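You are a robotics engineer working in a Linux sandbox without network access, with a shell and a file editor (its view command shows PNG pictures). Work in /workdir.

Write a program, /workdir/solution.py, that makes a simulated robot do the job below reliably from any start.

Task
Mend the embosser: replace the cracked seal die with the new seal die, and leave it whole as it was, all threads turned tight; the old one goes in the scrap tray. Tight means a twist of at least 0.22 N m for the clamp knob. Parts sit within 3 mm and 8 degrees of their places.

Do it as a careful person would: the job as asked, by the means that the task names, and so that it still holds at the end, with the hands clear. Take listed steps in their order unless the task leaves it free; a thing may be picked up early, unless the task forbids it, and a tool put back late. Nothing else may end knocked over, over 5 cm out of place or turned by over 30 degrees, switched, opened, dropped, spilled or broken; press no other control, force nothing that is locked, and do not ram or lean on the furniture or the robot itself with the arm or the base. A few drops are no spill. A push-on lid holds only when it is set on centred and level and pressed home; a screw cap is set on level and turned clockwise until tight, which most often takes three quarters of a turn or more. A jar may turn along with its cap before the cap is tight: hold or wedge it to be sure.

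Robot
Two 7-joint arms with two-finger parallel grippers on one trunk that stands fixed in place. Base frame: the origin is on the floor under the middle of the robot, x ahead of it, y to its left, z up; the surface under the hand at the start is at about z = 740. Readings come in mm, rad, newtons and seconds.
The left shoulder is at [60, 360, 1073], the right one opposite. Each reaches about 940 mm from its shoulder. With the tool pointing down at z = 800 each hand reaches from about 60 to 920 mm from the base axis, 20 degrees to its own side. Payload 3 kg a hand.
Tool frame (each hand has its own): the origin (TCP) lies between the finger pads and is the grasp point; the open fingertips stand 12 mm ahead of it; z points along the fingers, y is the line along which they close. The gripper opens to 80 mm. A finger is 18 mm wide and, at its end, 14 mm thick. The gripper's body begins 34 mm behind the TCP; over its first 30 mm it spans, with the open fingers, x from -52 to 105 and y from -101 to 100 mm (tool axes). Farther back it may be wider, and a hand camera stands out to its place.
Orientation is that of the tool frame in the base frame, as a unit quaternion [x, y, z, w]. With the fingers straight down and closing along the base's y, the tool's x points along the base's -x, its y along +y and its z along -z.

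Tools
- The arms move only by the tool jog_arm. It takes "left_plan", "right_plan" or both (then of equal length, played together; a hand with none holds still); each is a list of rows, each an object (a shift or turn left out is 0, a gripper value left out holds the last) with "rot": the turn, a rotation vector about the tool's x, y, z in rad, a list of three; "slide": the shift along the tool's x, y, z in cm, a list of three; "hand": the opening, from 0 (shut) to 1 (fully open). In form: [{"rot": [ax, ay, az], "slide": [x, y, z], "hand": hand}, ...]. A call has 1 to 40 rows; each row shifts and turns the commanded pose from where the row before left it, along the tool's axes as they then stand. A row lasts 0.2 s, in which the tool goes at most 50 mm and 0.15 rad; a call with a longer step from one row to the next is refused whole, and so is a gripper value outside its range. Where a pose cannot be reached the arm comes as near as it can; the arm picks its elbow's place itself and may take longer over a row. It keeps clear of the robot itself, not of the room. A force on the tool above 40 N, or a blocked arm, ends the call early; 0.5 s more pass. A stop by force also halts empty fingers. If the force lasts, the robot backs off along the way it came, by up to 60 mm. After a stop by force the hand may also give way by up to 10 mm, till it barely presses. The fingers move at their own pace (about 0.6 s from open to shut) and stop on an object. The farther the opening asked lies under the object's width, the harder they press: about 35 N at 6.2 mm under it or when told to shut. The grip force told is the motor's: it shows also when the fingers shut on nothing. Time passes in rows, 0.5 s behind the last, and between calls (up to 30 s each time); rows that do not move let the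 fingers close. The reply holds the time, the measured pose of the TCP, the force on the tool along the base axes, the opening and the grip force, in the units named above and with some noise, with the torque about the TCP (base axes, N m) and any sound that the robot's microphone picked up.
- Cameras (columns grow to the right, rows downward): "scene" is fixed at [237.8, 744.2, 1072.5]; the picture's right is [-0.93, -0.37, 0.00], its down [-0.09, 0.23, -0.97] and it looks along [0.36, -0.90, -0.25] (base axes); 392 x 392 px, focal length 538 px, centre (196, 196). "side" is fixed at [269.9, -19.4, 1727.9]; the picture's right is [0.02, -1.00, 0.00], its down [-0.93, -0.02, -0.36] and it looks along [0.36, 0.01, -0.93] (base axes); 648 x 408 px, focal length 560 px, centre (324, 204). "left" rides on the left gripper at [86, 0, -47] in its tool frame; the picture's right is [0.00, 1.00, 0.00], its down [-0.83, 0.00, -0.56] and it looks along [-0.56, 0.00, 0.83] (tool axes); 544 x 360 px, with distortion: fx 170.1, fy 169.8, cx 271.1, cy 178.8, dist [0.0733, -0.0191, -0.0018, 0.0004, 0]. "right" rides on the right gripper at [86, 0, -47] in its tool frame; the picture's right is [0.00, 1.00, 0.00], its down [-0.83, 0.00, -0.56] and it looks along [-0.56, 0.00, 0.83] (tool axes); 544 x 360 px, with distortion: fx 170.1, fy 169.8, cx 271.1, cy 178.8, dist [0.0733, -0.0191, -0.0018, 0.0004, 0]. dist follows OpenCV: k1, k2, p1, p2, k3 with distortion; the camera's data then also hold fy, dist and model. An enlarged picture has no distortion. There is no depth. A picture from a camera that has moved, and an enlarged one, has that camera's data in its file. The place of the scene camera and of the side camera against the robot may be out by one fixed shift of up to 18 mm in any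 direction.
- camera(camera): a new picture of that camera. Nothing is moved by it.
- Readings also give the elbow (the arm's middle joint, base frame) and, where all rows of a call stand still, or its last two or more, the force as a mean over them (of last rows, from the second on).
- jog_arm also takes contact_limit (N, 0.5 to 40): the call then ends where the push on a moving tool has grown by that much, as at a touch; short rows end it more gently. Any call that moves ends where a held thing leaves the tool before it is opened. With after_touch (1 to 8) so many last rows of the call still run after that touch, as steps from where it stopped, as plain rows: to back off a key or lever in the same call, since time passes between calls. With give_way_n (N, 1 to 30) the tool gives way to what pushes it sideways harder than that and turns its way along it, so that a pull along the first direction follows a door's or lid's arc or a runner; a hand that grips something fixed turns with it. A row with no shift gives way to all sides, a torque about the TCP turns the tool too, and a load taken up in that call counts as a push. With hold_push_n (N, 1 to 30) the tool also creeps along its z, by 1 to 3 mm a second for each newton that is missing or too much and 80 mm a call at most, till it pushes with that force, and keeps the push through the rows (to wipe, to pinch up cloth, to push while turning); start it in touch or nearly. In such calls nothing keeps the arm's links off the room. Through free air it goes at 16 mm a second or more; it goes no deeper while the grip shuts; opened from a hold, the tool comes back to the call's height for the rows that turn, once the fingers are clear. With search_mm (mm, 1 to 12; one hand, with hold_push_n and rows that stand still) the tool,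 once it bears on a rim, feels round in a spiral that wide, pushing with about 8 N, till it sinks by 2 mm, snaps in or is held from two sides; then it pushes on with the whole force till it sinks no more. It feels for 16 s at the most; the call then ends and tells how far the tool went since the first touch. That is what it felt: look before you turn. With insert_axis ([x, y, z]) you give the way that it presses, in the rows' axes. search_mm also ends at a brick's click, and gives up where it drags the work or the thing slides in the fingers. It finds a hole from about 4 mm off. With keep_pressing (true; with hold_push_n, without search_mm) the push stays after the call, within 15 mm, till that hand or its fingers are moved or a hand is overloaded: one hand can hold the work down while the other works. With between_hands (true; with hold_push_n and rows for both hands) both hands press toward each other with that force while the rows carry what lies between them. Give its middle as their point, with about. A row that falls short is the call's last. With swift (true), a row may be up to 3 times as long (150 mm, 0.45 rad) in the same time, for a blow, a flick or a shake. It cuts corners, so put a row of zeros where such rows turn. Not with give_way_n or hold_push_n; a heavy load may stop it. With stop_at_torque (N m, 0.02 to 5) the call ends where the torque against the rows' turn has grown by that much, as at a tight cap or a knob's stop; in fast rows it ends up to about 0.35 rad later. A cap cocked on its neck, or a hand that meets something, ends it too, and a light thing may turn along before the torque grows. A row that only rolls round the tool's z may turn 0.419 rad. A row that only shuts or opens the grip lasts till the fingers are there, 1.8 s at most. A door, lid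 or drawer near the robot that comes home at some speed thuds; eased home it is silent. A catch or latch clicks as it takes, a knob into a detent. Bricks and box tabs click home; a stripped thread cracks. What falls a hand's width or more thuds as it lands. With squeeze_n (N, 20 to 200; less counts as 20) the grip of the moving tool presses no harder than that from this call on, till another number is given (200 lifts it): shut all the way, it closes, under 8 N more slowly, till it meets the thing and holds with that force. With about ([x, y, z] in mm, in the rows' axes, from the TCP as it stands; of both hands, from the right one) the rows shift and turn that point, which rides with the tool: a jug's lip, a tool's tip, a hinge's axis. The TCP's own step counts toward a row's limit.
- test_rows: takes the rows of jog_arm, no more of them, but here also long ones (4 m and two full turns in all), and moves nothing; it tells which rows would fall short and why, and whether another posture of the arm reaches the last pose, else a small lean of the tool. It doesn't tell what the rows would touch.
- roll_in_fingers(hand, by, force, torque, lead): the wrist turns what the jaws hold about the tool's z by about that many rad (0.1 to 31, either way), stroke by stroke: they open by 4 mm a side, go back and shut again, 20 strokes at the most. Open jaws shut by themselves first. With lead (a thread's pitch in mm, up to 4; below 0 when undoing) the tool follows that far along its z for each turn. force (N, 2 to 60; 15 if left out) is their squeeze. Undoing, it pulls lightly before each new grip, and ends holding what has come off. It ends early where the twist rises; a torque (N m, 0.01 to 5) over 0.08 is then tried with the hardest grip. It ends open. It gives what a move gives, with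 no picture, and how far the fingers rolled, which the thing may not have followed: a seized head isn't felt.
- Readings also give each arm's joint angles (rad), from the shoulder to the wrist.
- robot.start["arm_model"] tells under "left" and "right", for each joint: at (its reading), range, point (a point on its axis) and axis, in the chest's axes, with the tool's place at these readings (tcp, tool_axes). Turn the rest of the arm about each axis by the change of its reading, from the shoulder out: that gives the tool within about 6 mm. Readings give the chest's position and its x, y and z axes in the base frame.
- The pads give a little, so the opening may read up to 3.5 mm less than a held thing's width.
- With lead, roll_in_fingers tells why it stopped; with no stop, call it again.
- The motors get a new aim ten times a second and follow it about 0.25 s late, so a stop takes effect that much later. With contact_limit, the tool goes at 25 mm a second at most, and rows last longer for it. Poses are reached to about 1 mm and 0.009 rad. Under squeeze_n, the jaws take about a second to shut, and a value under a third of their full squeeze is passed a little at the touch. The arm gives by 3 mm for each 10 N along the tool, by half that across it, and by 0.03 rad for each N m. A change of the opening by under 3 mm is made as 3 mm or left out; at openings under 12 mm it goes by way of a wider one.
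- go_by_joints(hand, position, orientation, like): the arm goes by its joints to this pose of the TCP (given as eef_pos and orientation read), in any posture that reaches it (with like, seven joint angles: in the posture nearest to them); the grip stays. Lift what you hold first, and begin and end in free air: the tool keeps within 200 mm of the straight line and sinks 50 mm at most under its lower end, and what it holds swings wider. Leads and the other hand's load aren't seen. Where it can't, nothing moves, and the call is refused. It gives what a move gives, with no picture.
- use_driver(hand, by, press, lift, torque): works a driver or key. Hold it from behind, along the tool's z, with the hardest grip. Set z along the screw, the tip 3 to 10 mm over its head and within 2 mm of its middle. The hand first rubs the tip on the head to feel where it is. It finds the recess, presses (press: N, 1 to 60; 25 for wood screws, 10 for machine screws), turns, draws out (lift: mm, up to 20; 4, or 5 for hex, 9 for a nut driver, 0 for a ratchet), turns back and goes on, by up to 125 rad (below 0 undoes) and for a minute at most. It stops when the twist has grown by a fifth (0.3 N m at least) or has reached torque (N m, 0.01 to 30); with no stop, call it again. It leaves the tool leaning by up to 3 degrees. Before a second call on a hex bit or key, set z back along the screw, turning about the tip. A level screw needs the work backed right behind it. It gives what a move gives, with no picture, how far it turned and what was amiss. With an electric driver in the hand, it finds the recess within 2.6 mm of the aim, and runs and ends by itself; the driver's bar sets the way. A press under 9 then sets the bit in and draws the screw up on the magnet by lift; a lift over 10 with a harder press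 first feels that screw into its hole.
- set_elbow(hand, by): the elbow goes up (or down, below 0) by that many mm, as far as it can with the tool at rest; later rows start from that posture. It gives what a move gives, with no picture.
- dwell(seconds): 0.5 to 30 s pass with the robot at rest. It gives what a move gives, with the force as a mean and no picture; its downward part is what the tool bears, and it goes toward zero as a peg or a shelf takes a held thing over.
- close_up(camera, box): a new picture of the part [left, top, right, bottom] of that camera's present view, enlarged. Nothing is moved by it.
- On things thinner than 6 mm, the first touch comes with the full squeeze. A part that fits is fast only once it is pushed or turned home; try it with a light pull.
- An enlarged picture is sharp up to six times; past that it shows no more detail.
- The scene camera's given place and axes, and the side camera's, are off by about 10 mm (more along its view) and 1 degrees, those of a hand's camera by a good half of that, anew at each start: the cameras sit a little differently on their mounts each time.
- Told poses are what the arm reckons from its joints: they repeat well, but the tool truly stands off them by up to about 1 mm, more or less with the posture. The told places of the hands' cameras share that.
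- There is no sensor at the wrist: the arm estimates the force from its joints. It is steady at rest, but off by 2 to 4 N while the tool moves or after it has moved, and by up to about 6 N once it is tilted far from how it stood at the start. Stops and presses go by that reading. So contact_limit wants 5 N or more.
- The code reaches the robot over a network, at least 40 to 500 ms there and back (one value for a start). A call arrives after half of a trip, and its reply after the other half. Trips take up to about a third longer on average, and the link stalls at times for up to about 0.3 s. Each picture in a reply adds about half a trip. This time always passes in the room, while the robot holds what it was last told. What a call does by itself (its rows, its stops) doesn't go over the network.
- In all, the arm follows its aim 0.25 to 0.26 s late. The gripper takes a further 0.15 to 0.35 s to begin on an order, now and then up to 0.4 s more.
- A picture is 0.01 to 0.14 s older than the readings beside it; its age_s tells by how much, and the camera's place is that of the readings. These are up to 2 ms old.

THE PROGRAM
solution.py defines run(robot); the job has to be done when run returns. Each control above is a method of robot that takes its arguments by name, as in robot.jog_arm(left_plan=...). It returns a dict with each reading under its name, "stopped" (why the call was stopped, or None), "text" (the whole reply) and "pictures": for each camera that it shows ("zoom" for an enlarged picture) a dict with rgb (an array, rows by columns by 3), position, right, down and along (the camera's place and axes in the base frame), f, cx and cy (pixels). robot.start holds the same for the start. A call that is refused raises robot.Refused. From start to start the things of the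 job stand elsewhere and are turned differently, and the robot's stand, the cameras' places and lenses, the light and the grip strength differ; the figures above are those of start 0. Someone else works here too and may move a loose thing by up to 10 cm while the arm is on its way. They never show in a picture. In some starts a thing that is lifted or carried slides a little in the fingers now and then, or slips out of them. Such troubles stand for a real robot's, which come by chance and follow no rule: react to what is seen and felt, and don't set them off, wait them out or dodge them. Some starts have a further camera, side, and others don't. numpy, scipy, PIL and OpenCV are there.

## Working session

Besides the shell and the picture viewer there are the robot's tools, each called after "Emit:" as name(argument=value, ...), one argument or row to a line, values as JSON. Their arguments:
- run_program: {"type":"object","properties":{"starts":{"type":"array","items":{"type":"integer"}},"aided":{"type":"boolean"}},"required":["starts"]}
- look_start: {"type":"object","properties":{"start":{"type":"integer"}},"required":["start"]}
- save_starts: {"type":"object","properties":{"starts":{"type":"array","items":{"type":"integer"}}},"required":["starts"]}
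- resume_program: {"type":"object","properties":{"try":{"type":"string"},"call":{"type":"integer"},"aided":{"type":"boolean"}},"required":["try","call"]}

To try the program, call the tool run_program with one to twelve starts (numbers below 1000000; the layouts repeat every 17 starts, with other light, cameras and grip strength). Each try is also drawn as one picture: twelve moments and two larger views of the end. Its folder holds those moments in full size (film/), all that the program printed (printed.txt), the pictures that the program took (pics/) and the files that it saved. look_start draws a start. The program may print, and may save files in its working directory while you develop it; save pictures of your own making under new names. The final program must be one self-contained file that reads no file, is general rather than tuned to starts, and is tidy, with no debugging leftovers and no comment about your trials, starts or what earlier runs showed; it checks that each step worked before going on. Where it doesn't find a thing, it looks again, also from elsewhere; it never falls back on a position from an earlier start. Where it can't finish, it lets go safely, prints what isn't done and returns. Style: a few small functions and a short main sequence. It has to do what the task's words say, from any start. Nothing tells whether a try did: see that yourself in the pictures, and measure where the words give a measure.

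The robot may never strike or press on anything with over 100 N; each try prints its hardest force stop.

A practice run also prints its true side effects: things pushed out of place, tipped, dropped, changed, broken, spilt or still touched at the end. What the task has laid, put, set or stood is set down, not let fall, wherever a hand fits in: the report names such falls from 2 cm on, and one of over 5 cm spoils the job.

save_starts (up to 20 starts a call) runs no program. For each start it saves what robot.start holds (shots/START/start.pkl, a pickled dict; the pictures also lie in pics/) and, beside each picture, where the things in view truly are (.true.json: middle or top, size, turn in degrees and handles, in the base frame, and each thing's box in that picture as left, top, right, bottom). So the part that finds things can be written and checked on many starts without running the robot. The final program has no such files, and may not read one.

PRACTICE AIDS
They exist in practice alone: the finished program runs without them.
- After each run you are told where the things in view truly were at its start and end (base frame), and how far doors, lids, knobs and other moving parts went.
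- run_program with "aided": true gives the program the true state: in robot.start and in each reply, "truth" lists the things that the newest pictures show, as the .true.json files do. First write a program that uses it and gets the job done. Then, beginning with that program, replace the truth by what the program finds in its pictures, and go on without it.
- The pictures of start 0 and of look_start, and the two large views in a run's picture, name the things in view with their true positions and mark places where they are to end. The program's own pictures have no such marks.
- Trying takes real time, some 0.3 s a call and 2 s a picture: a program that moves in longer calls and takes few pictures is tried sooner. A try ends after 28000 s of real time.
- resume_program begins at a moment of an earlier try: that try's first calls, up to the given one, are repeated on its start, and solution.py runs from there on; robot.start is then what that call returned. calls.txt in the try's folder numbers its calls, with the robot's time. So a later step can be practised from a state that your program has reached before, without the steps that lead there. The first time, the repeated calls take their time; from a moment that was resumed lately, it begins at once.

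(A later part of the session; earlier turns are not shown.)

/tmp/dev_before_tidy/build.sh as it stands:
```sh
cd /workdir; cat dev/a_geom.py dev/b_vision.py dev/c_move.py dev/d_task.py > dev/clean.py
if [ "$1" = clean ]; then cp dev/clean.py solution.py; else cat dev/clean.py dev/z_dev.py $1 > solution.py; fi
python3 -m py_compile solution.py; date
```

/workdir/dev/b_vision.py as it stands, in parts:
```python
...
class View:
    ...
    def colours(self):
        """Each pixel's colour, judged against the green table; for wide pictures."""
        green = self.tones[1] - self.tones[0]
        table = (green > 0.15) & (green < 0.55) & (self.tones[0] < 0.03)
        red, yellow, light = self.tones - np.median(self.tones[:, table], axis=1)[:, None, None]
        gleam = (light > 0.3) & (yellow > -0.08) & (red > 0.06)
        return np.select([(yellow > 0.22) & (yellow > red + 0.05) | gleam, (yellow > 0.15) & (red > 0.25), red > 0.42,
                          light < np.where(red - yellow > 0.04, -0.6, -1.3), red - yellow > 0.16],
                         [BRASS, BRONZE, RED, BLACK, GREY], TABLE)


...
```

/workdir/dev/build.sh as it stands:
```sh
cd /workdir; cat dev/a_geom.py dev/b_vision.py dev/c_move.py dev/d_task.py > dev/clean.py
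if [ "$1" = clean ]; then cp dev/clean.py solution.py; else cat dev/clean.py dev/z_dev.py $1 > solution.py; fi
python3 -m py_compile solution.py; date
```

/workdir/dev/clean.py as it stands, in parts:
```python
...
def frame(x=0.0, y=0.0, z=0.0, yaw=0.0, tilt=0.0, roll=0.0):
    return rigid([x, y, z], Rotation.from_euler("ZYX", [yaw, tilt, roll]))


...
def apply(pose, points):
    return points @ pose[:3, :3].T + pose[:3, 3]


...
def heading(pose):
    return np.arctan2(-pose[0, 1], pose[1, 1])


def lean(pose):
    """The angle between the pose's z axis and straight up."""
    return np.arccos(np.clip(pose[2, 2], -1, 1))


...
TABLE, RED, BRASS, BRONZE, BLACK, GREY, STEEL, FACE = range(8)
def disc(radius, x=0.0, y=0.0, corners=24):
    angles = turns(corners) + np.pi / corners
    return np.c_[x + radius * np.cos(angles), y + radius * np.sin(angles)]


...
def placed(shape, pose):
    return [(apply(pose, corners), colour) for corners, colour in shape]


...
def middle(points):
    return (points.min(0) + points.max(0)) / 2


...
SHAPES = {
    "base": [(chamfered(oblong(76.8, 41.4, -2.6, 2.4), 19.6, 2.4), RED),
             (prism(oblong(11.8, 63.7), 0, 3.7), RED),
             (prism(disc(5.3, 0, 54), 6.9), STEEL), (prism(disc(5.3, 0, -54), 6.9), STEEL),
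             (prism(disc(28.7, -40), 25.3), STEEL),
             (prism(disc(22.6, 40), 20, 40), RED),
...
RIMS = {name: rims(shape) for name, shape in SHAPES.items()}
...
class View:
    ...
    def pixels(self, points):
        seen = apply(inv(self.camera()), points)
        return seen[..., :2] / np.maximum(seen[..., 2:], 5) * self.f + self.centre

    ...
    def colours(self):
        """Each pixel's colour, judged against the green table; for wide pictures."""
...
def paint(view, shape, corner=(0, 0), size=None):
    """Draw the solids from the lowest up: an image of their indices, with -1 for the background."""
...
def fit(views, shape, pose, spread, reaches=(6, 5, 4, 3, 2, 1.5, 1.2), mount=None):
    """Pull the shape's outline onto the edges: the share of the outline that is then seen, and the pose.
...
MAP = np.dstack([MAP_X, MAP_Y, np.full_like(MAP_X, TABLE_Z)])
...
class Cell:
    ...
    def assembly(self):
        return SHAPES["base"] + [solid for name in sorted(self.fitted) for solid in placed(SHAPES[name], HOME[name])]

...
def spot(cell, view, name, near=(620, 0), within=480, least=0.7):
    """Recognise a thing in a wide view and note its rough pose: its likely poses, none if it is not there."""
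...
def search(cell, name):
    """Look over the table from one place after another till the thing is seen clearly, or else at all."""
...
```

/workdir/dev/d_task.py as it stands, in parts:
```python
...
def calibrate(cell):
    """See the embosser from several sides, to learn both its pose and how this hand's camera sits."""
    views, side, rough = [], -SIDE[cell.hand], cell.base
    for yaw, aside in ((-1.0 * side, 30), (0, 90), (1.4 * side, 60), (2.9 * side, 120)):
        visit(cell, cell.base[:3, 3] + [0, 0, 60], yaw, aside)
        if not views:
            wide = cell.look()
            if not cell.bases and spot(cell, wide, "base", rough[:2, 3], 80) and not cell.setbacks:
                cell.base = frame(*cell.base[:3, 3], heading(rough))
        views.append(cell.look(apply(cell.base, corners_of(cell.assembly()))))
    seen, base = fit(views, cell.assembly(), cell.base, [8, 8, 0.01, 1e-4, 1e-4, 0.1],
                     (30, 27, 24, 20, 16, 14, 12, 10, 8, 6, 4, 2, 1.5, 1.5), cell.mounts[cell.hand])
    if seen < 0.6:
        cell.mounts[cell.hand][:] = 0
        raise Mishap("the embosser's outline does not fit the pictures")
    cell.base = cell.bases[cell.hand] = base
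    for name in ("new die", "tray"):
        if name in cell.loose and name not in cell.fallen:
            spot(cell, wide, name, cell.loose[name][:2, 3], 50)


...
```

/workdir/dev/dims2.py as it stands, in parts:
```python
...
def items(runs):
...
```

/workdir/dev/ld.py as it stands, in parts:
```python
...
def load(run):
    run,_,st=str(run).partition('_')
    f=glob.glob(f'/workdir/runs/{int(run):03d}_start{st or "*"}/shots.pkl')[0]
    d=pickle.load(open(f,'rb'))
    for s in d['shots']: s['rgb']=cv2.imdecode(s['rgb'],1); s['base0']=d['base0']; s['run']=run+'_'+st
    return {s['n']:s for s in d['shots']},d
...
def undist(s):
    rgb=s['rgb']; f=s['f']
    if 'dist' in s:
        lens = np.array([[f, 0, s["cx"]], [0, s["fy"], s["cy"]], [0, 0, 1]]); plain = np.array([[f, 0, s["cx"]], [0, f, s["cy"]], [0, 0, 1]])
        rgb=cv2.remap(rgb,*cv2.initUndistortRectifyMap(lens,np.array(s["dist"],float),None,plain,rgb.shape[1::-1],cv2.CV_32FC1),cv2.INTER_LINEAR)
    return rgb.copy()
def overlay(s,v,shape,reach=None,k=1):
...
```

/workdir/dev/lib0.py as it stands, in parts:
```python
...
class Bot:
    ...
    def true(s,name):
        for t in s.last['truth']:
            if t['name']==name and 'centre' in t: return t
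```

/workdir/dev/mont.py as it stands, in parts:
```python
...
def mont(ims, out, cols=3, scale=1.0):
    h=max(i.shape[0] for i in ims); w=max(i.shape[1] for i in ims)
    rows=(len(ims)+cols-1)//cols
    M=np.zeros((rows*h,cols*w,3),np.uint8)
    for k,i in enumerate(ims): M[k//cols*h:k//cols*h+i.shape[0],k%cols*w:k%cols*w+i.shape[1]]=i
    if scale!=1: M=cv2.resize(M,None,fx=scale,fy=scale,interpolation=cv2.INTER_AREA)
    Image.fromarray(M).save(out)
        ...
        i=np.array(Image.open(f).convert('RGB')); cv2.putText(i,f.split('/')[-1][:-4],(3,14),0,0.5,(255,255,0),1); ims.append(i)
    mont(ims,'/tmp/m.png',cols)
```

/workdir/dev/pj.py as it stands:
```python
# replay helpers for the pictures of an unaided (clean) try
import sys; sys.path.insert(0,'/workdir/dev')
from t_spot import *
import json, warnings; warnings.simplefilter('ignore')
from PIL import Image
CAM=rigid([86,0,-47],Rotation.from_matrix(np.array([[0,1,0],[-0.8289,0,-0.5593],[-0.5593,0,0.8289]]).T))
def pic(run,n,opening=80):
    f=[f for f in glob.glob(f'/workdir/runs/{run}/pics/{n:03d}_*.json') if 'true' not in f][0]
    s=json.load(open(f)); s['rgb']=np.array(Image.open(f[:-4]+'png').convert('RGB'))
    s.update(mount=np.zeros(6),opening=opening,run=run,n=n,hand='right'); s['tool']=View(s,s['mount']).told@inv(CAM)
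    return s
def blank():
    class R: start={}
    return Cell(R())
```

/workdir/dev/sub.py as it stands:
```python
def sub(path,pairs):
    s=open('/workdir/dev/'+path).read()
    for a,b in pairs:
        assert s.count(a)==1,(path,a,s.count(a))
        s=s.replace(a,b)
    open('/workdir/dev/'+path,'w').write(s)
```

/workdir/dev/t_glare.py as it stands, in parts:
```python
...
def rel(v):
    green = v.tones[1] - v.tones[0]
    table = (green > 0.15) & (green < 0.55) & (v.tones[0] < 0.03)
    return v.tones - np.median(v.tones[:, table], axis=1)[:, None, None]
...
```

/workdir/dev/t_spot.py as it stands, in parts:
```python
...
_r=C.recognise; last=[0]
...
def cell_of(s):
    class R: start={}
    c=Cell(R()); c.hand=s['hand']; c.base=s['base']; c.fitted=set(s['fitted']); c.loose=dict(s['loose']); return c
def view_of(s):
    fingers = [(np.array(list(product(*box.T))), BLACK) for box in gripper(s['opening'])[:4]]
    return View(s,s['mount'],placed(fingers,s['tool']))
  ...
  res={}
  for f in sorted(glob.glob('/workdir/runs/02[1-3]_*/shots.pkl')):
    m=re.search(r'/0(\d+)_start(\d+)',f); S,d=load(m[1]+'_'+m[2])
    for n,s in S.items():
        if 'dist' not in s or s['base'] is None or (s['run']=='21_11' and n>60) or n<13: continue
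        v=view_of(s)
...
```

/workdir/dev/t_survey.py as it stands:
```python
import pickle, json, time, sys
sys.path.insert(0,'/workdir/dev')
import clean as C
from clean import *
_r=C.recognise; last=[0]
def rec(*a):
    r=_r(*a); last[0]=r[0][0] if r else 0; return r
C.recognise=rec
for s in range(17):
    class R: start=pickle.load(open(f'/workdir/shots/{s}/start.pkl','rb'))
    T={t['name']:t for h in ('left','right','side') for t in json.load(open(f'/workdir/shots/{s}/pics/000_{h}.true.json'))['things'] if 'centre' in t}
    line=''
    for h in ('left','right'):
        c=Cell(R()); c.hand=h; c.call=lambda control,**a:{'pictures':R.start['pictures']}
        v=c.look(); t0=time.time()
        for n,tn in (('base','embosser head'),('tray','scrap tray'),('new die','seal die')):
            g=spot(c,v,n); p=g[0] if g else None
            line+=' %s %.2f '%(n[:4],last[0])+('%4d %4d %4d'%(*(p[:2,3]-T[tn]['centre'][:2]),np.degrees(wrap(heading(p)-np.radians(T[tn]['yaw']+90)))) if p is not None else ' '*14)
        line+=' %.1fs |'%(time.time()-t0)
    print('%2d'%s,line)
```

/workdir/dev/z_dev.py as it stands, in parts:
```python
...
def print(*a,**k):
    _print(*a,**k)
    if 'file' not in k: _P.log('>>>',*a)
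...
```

```bash
cd /workdir/dev; python3 - <<'EOF'
from sub import sub
sub('d_task.py',[
('''    seen, base = fit(views, cell.assembly(), cell.base, [8, 8, 0.01, 1e-4, 1e-4, 0.1],
                     (30, 27, 24, 20, 16, 14, 12, 10, 8, 6, 4, 2, 1.5, 1.5), cell.mounts[cell.hand])
    if seen < 0.6:
''','''    for shift in [(0, 0), *disc(14, corners=6)]:
        seen, base = fit(views, cell.assembly(), frame(*shift) @ cell.base, [8, 8, 0.01, 1e-4, 1e-4, 0.1],
                         (30, 27, 24, 20, 16, 14, 12, 10, 8, 6, 4, 2, 1.5, 1.5), cell.mounts[cell.hand])
        if seen > 0.6:
            break
    else:
''')])
EOF
bash build.sh; cd ../runs; ls 041_start115/pics | grep png | sed 's/.png//' | tr '\n' ' '; echo; ls 041_start113/pics | grep png | sed 's/.png//' | tr '\n' ' '
```

```text
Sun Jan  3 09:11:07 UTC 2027
000_left 000_right 000_scene 000_side 001_left 002_right 006_right 007_zoom 009_zoom 012_zoom 014_zoom 032_zoom 037_zoom 051_zoom 056_zoom 061_left 062_zoom 064_zoom 066_zoom 068_zoom 070_left 071_zoom 084_left 087_zoom 089_zoom 091_zoom 093_left 094_zoom 099_zoom 107_zoom 108_zoom 114_zoom 115_zoom 119_right 120_zoom 124_zoom 133_zoom 141_zoom 143_right 144_zoom 147_zoom 158_right 162_right 165_right 167_right 169_right 173_right 175_right 177_right 180_right 183_right 185_right 187_right 190_right 193_right 195_right 197_right 201_right 204_right 206_right 208_right 211_zoom 213_zoom 215_zoom 218_zoom 225_zoom 233_zoom 237_right 238_zoom 242_zoom 250_zoom 261_zoom 
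000_left 000_right 000_scene 000_side 001_left 002_right 006_right 007_zoom 009_zoom 012_zoom 014_zoom 033_zoom 038_zoom 052_zoom 057_zoom 062_left 063_zoom 065_zoom 068_zoom 070_zoom 072_left 073_zoom 084_zoom 085_zoom 090_zoom 091_zoom 094_left 095_zoom 099_zoom 103_left 105_left 106_zoom 110_zoom 119_zoom 124_zoom 129_right 130_zoom 133_zoom 141_zoom 146_zoom 150_right 151_zoom 156_zoom 164_zoom 180_zoom 192_zoom 
```

```bash
cd /workdir/runs; python3 - <<'EOF'
import sys; sys.path.insert(0,'/workdir/dev')
from pj import *
ims=[]
for r,n in [('041_start115',n) for n in (158,162,165,167,173,177,206,208,211,213)]+[('041_start113',164),('041_start113',180)]:
    i=pic(r,n)['rgb']; cv2.putText(i,str(n),(3,14),0,0.5,(255,255,0),1); ims.append(i)
mont(ims,'/tmp/m.png',4,0.8)
EOF
```

```text
(no output)
```

View /tmp/m.png

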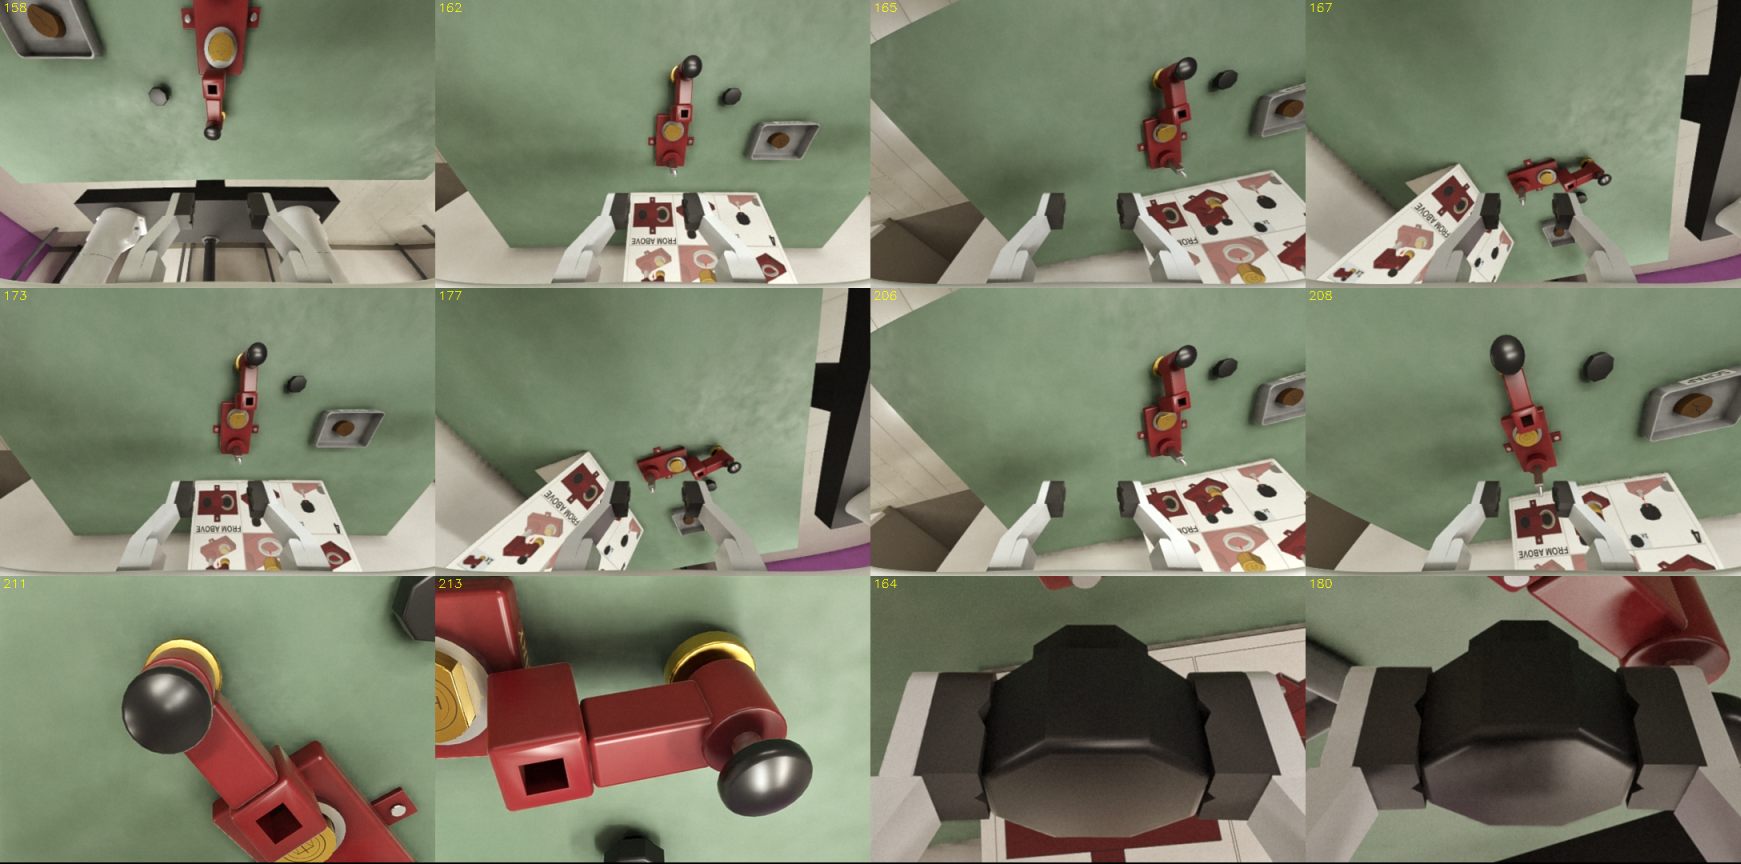

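```bash
cd /workdir/runs; cat > /tmp/f.py <<'EOF'
import sys; sys.path.insert(0,'/workdir/dev')
from pj import *
import t_spot
run='041_start115'; c=blank(); c.base=frame(680,-50,740); c.fitted={'new die'}; c.fallen={'head'}
c.loose={'tray':frame(675,230,740),'old die':frame(673,230,744),'head':frame(600,-50,740)}
PAL=np.uint8([[60,120,60],[200,30,30],[240,220,60],[170,100,40],[0,0,0],[150,150,150]])
def see(n):
    s=pic(run,n,39); view=view_of(s)
    table = cv2.erode(np.uint8(view.colours() == TABLE), np.ones((3, 3)), borderValue=0); table[int(0.8 * len(table)):] = 0
    c.bare |= cv2.remap(table, np.float32(view.pixels(MAP)), None, cv2.INTER_NEAREST) > 0
    return s,view
for n in (1,2,6,61,70,84,93,119,143): see(n)
spot(c,see(162)[1],'knob'); print(c.loose['knob'][:3,3])
ims=[]; R=[]
def rec(*a):
    r=t_spot._r(*a); R[:]=r; return r
C.recognise=rec
for n in (158,162,165,167,169,206,208):
    s,v=see(n); spot(c,v,'head')
    print(n,np.round(s['position']),[(round(float(sc),2),np.round(middle(apply(p,RIMS['head']))).tolist(),int(np.degrees(lean(p))),int(np.degrees(heading(p)))) for sc,p in R[:3]])
    if n in (158,162,167,169): ims+=[overlay(s,v,placed(SHAPES['head'],R[0][1])) if R else undist(s),PAL[v.colours()]]
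mont(ims,'/tmp/m.png',4,0.8)
EOF
python3 /tmp/f.py
```

```text
[566.10871853  79.63800697 740.        ]
158 [ 634.  -46. 1053.] [(0.61, [527.0, -49.0, 760.0], 89, 15), (0.61, [550.0, -39.0, 760.0], 89, -165), (0.61, [545.0, -51.0, 760.0], 89, 180)]
162 [ 523. -100. 1090.] [(0.67, [552.0, -36.0, 802.0], 0, 0), (0.65, [549.0, -31.0, 780.0], 0, 0), (0.63, [552.0, -46.0, 802.0], 0, -15)]
165 [ 466. -198. 1089.] [(0.8, [561.0, -32.0, 760.0], 89, 15), (0.79, [557.0, -43.0, 782.0], 89, 15), (0.75, [549.0, -44.0, 802.0], 0, 0)]
167 [ 614. -321. 1090.] [(0.82, [548.0, -20.0, 780.0], 0, 15), (0.79, [555.0, -43.0, 802.0], 0, 15), (0.78, [547.0, -13.0, 780.0], 0, 29)]
169 [ 530.  -77. 1017.] [(0.69, [548.0, -32.0, 802.0], 0, 0), (0.68, [543.0, -27.0, 780.0], 0, 0), (0.62, [547.0, -35.0, 760.0], 89, 15)]
206 [ 468. -198. 1090.] [(0.79, [561.0, -31.0, 760.0], 89, 15), (0.79, [557.0, -43.0, 782.0], 89, 15), (0.76, [553.0, -31.0, 780.0], 0, 0)]
208 [498. -12. 975.] [(0.79, [551.0, -36.0, 780.0], 0, 0), (0.77, [550.0, -34.0, 802.0], 0, 0), (0.77, [550.0, -37.0, 802.0], 0, -15)]
```

View /tmp/m.png

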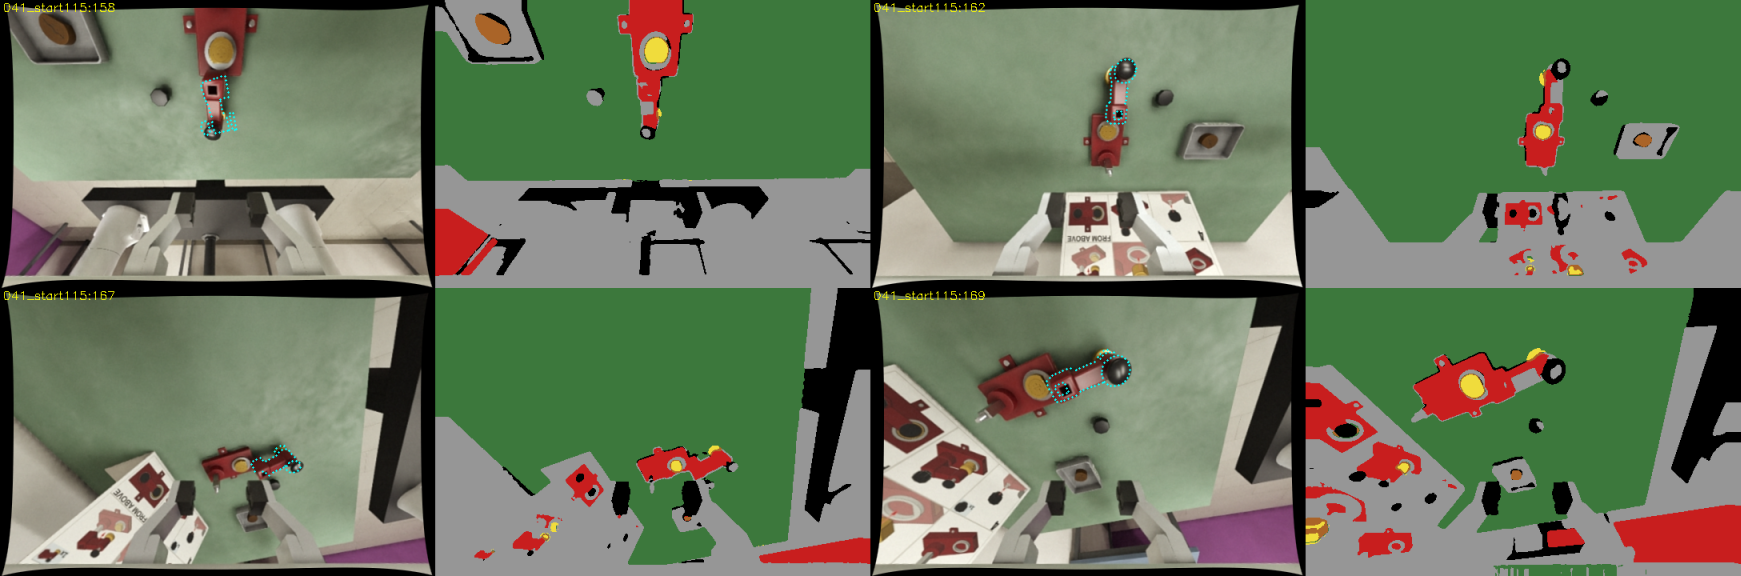

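```bash
cd /workdir/dev && cat > t_pink.py <<'EOF'
import sys; sys.path.insert(0,'/workdir/dev')
from t_glare import *
def job(run):
    S,d=load(run); out=[]
    for n,s in sorted(S.items()):
        if 'dist' not in s or len(out)>6 or not s['mount'].any() or s['base'] is None: continue
        v=view_of(s); c=cell_of(s); sol=placed(c.assembly(),s['base'])
        for name in ('head','knob','tray'):
            T=s['truth'].get(TN[name],{})
            if name in s['loose'] and T.get('n')==n and (T.get('tilt') or 0)<5: sol+=placed(SHAPES[name],true(s,name))
        sol2=sol+v.screen; col=np.array([x[1] for x in sol]+[9]*len(v.screen)+[0])[paint(v,sol2)]; col[235:]=9
        r=rel(v); k=v.colours(); er=lambda m:cv2.erode(np.uint8(m),np.ones((5,5)))>0
        red,oth=er(col==RED),er(np.isin(col,(BLACK,GREY,STEEL)))
        if red.sum()>200: out.append((run,n,(k[red]==RED).mean(),r[:,red&(k==GREY)].T,r[:,oth&(k==GREY)].T,red.sum(),max(oth.sum(),1)))
    return out
if __name__=='__main__':
    runs=['%d_%s'%(int(m[1]),m[2]) for m in (re.search(r'/0(\d+)_start(\d+)',f) for f in sorted(glob.glob('/workdir/runs/0[234]*/shots.pkl'))) if int(m[1]) in (26,27,31,32,35,38,40)]
    with mp.Pool(2) as p: R=sum(p.map(job,runs,1),[])
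    print(len(R),np.percentile([r[2] for r in R],[0,2,5,10,25,50]))
    for a in (3,4): print(np.round(np.percentile(np.vstack([r[a] for r in R]),[1,10,25,50,75,90,99],axis=0).T,2))
    for Rr,L in product((0.24,0.27,0.3,0.34),(-0.6,-0.3,-0.1)):
        rule=lambda a:(a[:,0]>Rr)&(a[:,2]>L)
        print(Rr,L,np.round(np.percentile([r[2]+rule(r[3]).sum()/r[5] for r in R],[2,5,10,25]),2),np.round(np.percentile([rule(r[4]).sum()/r[6] for r in R],[50,90,98,100]),2))
EOF
OMP_NUM_THREADS=1 python3 t_pink.py
```

```text
349 [0.         0.58588561 0.72811704 0.78888001 0.91454965 0.9789549 ]
[[ 0.16  0.21  0.25  0.32  0.37  0.4   0.42]
 [-0.18 -0.16 -0.15 -0.13 -0.12 -0.11  0.05]
 [-0.51 -0.05  0.04  0.13  0.23  0.32  0.43]]
[[ 0.1   0.12  0.12  0.13  0.14  0.15  0.29]
 [-0.18 -0.16 -0.15 -0.14 -0.12 -0.11 -0.03]
 [-0.58 -0.43 -0.22 -0.    0.14  0.24  0.48]]
0.24 -0.6 [0.69 0.85 0.91 0.98] [0.01 0.07 0.21 0.49]
0.24 -0.3 [0.69 0.85 0.91 0.98] [0.   0.03 0.12 0.31]
0.24 -0.1 [0.69 0.85 0.91 0.97] [0.   0.02 0.09 0.29]
0.27 -0.6 [0.69 0.83 0.89 0.97] [0.01 0.05 0.15 0.48]
0.27 -0.3 [0.69 0.83 0.89 0.97] [0.   0.02 0.09 0.27]
0.27 -0.1 [0.69 0.82 0.89 0.97] [0.   0.01 0.06 0.27]
0.3 -0.6 [0.69 0.8  0.87 0.96] [0.   0.04 0.11 0.48]
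0.3 -0.3 [0.69 0.8  0.87 0.96] [0.   0.01 0.06 0.22]
0.3 -0.1 [0.69 0.8  0.87 0.96] [0.   0.01 0.04 0.22]
0.34 -0.6 [0.69 0.77 0.85 0.95] [0.   0.02 0.05 0.43]
0.34 -0.3 [0.69 0.77 0.85 0.95] [0.   0.01 0.02 0.16]
0.34 -0.1 [0.69 0.77 0.85 0.95] [0.   0.   0.01 0.16]
```

```bash
cd /workdir/dev; sed -i "s#02\[1-3\]_\*#03[258]_*#; s#if 'dist' not in s or s\['base'\] is None#if 'dist' not in s or s['base'] is None or s['fallen']#" t_spot.py; python3 t_spot.py 2>&1 | tail -8; python3 - <<'EOF'
from sub import sub
sub('b_vision.py',[('''        return np.select([(yellow > 0.22) & (yellow > red + 0.05) | gleam, (yellow > 0.15) & (red > 0.25), red > 0.42,
                          light < np.where(red - yellow > 0.04, -0.6, -1.3), red - yellow > 0.16],
                         [BRASS, BRONZE, RED, BLACK, GREY], TABLE)
''','''        rules = {BRASS: (yellow > 0.22) & (yellow > red + 0.05) | gleam,
                 BRONZE: (yellow > 0.15) & (red > 0.25),
                 RED: red > np.where(light > -0.1, 0.25, 0.42),
                 BLACK: light < np.where(red - yellow > 0.04, -0.6, -1.3),
                 GREY: red - yellow > 0.16}
        return np.select(list(rules.values()), list(rules), TABLE)
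''')])
EOF
bash build.sh; python3 t_spot.py 2>&1 | tail -8; python3 /tmp/f.py; python3 t_survey.py > /tmp/sv_new2.txt 2>&1; diff <(sed 's/ [0-9.]*s |//g' /tmp/sv_new.txt) <(sed 's/ [0-9.]*s |//g' /tmp/sv_new2.txt) | grep '^[<>]' | sort -k2,2n -s
```

```text
new die 79 low [(0.62, -1, '32_37', 51), (0.8, 2, '32_31', 152), (0.83, 0, '32_29', 67), (0.84, 2, '32_36', 51), (0.84, 6, '38_54', 50), (0.86, 0, '35_44', 48), (0.88, 4, '32_29', 74), (0.9, 2, '35_46', 75)] 
   far [(0.94, 13, '35_45', 99), (0.95, 12, '38_45', 68), (0.97, 9, '35_62', 50), (0.95, 8, '35_52', 51), (0.95, 8, '35_65', 15), (0.96, 6, '32_39', 51)]
head 44 low [(0.82, 1, '35_61', 134), (0.84, 1, '38_54', 111), (0.85, 1, '32_29', 74), (0.86, 1, '35_46', 75), (0.86, 1, '35_62', 103), (0.86, 2, '35_52', 126), (0.87, 0, '38_55', 93), (0.87, 1, '32_37', 100)] 
   far [(0.88, 5, '38_40', 51), (0.87, 2, '32_29', 72), (0.87, 2, '35_46', 73), (0.88, 2, '35_47', 102), (0.86, 2, '35_52', 126), (0.88, 1, '32_16', 104)]
knob 110 low [(0.8, 3, '32_29', 76), (0.81, 18, '38_41', 51), (0.82, 3, '32_29', 70), (0.82, 5, '32_29', 72), (0.82, 9, '32_31', 50), (0.83, 1, '32_31', 118), (0.83, 2, '35_61', 68), (0.83, 3, '35_62', 103)] 
   far [(0.81, 18, '38_41', 51), (0.86, 14, '32_30', 51), (0.89, 14, '32_35', 51), (0.87, 13, '35_62', 50), (0.85, 12, '38_49', 51), (0.84, 11, '35_64', 51)]
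old die 21 low [(0.7, 23, '38_56', 79), (0.83, 3, '32_29', 70), (0.84, 3, '32_29', 72), (0.84, 3, '35_46', 77), (0.84, 4, '32_29', 76), (0.84, 4, '32_37', 100), (0.84, 4, '35_46', 71), (0.85, 4, '35_46', 73)] 
   far [(0.7, 23, '38_56', 79), (0.87, 10, '35_65', 123), (0.92, 6, '38_45', 97), (0.95, 5, '35_53', 69), (0.84, 4, '32_29', 76), (0.91, 4, '32_29', 118)]
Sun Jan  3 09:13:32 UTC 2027
new die 79 low [(0.62, -1, '32_37', 51), (0.8, 2, '32_31', 152), (0.83, 0, '32_29', 67), (0.84, 2, '32_36', 51), (0.84, 6, '38_54', 50), (0.86, 0, '35_44', 48), (0.88, 4, '32_29', 74), (0.9, 2, '35_46', 75)] 
   far [(0.94, 13, '35_45', 99), (0.95, 12, '38_45', 68), (0.97, 9, '35_62', 50), (0.95, 8, '35_52', 51), (0.95, 8, '35_65', 15), (0.96, 6, '32_39', 51)]
head 44 low [(0.84, 1, '35_61', 134), (0.85, 0, '38_54', 111), (0.86, 1, '32_29', 74), (0.86, 1, '35_62', 103), (0.86, 2, '35_52', 126), (0.87, 0, '38_55', 93), (0.87, 1, '32_29', 98), (0.87, 1, '32_37', 100)] 
   far [(0.9, 4, '38_40', 51), (0.87, 2, '32_29', 72), (0.87, 2, '35_46', 73), (0.86, 2, '35_52', 126), (0.88, 1, '32_16', 104), (0.9, 1, '32_29', 70)]
knob 110 low [(0.8, 3, '32_29', 76), (0.81, 18, '38_41', 51), (0.82, 3, '32_29', 70), (0.82, 5, '32_29', 72), (0.82, 9, '32_31', 50), (0.83, 1, '32_31', 118), (0.83, 2, '35_61', 68), (0.83, 3, '35_62', 103)] 
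   far [(0.81, 18, '38_41', 51), (0.86, 14, '32_30', 51), (0.89, 14, '32_35', 51), (0.87, 13, '35_62', 50), (0.85, 12, '38_49', 51), (0.84, 11, '35_64', 51)]
old die 21 low [(0.7, 23, '38_56', 79), (0.83, 3, '32_29', 70), (0.84, 3, '32_29', 72), (0.84, 3, '35_46', 77), (0.84, 4, '32_29', 76), (0.84, 4, '35_46', 71), (0.85, 4, '35_46', 73), (0.85, 8, '32_37', 100)] 
   far [(0.7, 23, '38_56', 79), (0.87, 10, '35_65', 123), (0.85, 8, '32_37', 100), (0.92, 6, '38_45', 97), (0.91, 5, '32_29', 118), (0.95, 5, '35_53', 69)]
[566.10871853  79.63800697 740.        ]
158 [ 634.  -46. 1053.] [(0.75, [543.0, -40.0, 802.0], 0, 0), (0.72, [539.0, -46.0, 760.0], 89, 15), (0.72, [537.0, -38.0, 780.0], 0, 0)]
162 [ 523. -100. 1090.] [(0.77, [552.0, -37.0, 802.0], 0, 0), (0.76, [550.0, -31.0, 780.0], 0, 0), (0.71, [552.0, -44.0, 802.0], 0, -15)]
165 [ 466. -198. 1089.] [(0.8, [561.0, -31.0, 760.0], 89, 15), (0.79, [556.0, -44.0, 782.0], 89, 15), (0.76, [550.0, -44.0, 802.0], 0, 0)]
167 [ 614. -321. 1090.] [(0.82, [546.0, -20.0, 780.0], 0, 15), (0.8, [555.0, -41.0, 802.0], 0, 15), (0.79, [546.0, -14.0, 780.0], 0, 29)]
169 [ 530.  -77. 1017.] [(0.79, [543.0, -26.0, 780.0], 0, 0), (0.79, [548.0, -32.0, 802.0], 0, 0), (0.7, [545.0, -34.0, 760.0], 89, 15)]
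206 [ 468. -198. 1090.] [(0.8, [561.0, -30.0, 760.0], 89, 15), (0.79, [557.0, -42.0, 782.0], 89, 15), (0.76, [551.0, -44.0, 802.0], 0, 0)]
208 [498. -12. 975.] [(0.81, [551.0, -36.0, 780.0], 0, 0), (0.79, [550.0, -42.0, 780.0], 0, -15), (0.78, [548.0, -34.0, 802.0], 0, 0)]
<  1  base 0.88    7    3    0 tray 0.94    7    2    0 new  0.90    6    4  160 base 0.87    5    5    0 tray 0.91    4    7    0 new  0.00               
>  1  base 0.88    7    3    0 tray 0.94    7    2    0 new  0.90    6    4  160 base 0.86    5    5    0 tray 0.91    4    7    0 new  0.00               
<  2  base 0.80    1    6    0 tray 0.93   -1    4    0 new  0.96    4    7  -26 base 0.77    9   -1    0 tray 0.88    3  -12    0 new  0.92   10   -4    3
>  2  base 0.80    1    6    0 tray 0.93   -1    4    0 new  0.96    4    7  -26 base 0.77    8   -2    0 tray 0.88    3  -12    0 new  0.92   10   -4    3
<  3  base 0.81    7    1    0 tray 0.90    1   -5    0 new  0.94    3    2  -22 base 0.89    0   -4    0 tray 0.89   -3   -4    0 new  0.95   -2   -5    8
>  3  base 0.81    7    1    0 tray 0.90    1   -5    0 new  0.94    3    2  -22 base 0.88    0   -3    0 tray 0.89   -3   -4    0 new  0.95   -2   -5    8
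<  5  base 0.83    8   11    0 tray 0.91    3    8    0 new  0.96    5    9  131 base 0.89    4   -1    0 tray 0.91    4   -5    0 new  0.94    2   -4   11
>  5  base 0.83    8   11    0 tray 0.91    3    8    0 new  0.96    5    9  131 base 0.88    7    0    0 tray 0.91    4   -5    0 new  0.94    2   -4   11
<  8  base 0.90   -1   -1    0 tray 0.98   -3    0    0 new  0.93    0   -2    9 base 0.91   -1   -1    0 tray 0.77    0    1    0 new  0.95    0   -1  159
>  8  base 0.90   -1   -1    0 tray 0.98   -3    0    0 new  0.93    0   -2    9 base 0.91    0    0    0 tray 0.77    0    1    0 new  0.95    0   -1  159
< 12  base 0.50                tray 0.98   -2   -3    0 new  0.25                base 0.88   -3    2    0 tray 0.95    0   10    0 new  0.96   -7    1    0
> 12  base 0.50                tray 0.98   -2   -3    0 new  0.25                base 0.88   -1    0    0 tray 0.95    0   10    0 new  0.96   -7    1    0
< 14  base 0.90    0   -3    0 tray 0.97   -3    2    0 new  0.96    0   -5   15 base 0.85    8   -5    0 tray 0.93   10   -4    0 new  0.96    9   -5  -13
> 14  base 0.90    0   -3    0 tray 0.97   -3    2    0 new  0.96    0   -5   15 base 0.85    7   -5    0 tray 0.93   10   -4    0 new  0.96    9   -5  -13
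< 16  base 0.91  -10    4    0 tray 0.98   -9   10    0 new  0.94   -9    7  -10 base 0.82    3   -1    0 tray 0.89   -2   -8    0 new  0.97    3    0  -10
> 16  base 0.91  -10    4    0 tray 0.98   -9   10    0 new  0.94   -9    7  -10 base 0.82    2   -1    0 tray 0.89   -2   -8    0 new  0.97    3    0  -10
```

```bash
cd /workdir && bash dev/build.sh clean && wc solution.py && awk 'length>120' solution.py | head && diff solution.py dev/final_041.py
```

```text
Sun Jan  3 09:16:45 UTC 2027
 1140  6838 54086 solution.py
251,256c251,253
<         rules = {BRASS: (yellow > 0.22) & (yellow > red + 0.05) | gleam,
<                  BRONZE: (yellow > 0.15) & (red > 0.25),
<                  RED: red > np.where(light > -0.1, 0.25, 0.42),
<                  BLACK: light < np.where(red - yellow > 0.04, -0.6, -1.3),
<                  GREY: red - yellow > 0.16}
<         return np.select(list(rules.values()), list(rules), TABLE)
---
>         return np.select([(yellow > 0.22) & (yellow > red + 0.05) | gleam, (yellow > 0.15) & (red > 0.25), red > 0.42,
>                           light < np.where(red - yellow > 0.04, -0.6, -1.3), red - yellow > 0.16],
>                          [BRASS, BRONZE, RED, BLACK, GREY], TABLE)
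726,731c723,725
<     for shift in [(0, 0), *disc(14, corners=6)]:
<         seen, base = fit(views, cell.assembly(), frame(*shift) @ cell.base, [8, 8, 0.01, 1e-4, 1e-4, 0.1],
<                          (30, 27, 24, 20, 16, 14, 12, 10, 8, 6, 4, 2, 1.5, 1.5), cell.mounts[cell.hand])
<         if seen > 0.6:
<             break
<     else:
---
>     seen, base = fit(views, cell.assembly(), cell.base, [8, 8, 0.01, 1e-4, 1e-4, 0.1],
>                      (30, 27, 24, 20, 16, 14, 12, 10, 8, 6, 4, 2, 1.5, 1.5), cell.mounts[cell.hand])
>     if seen < 0.6:
```

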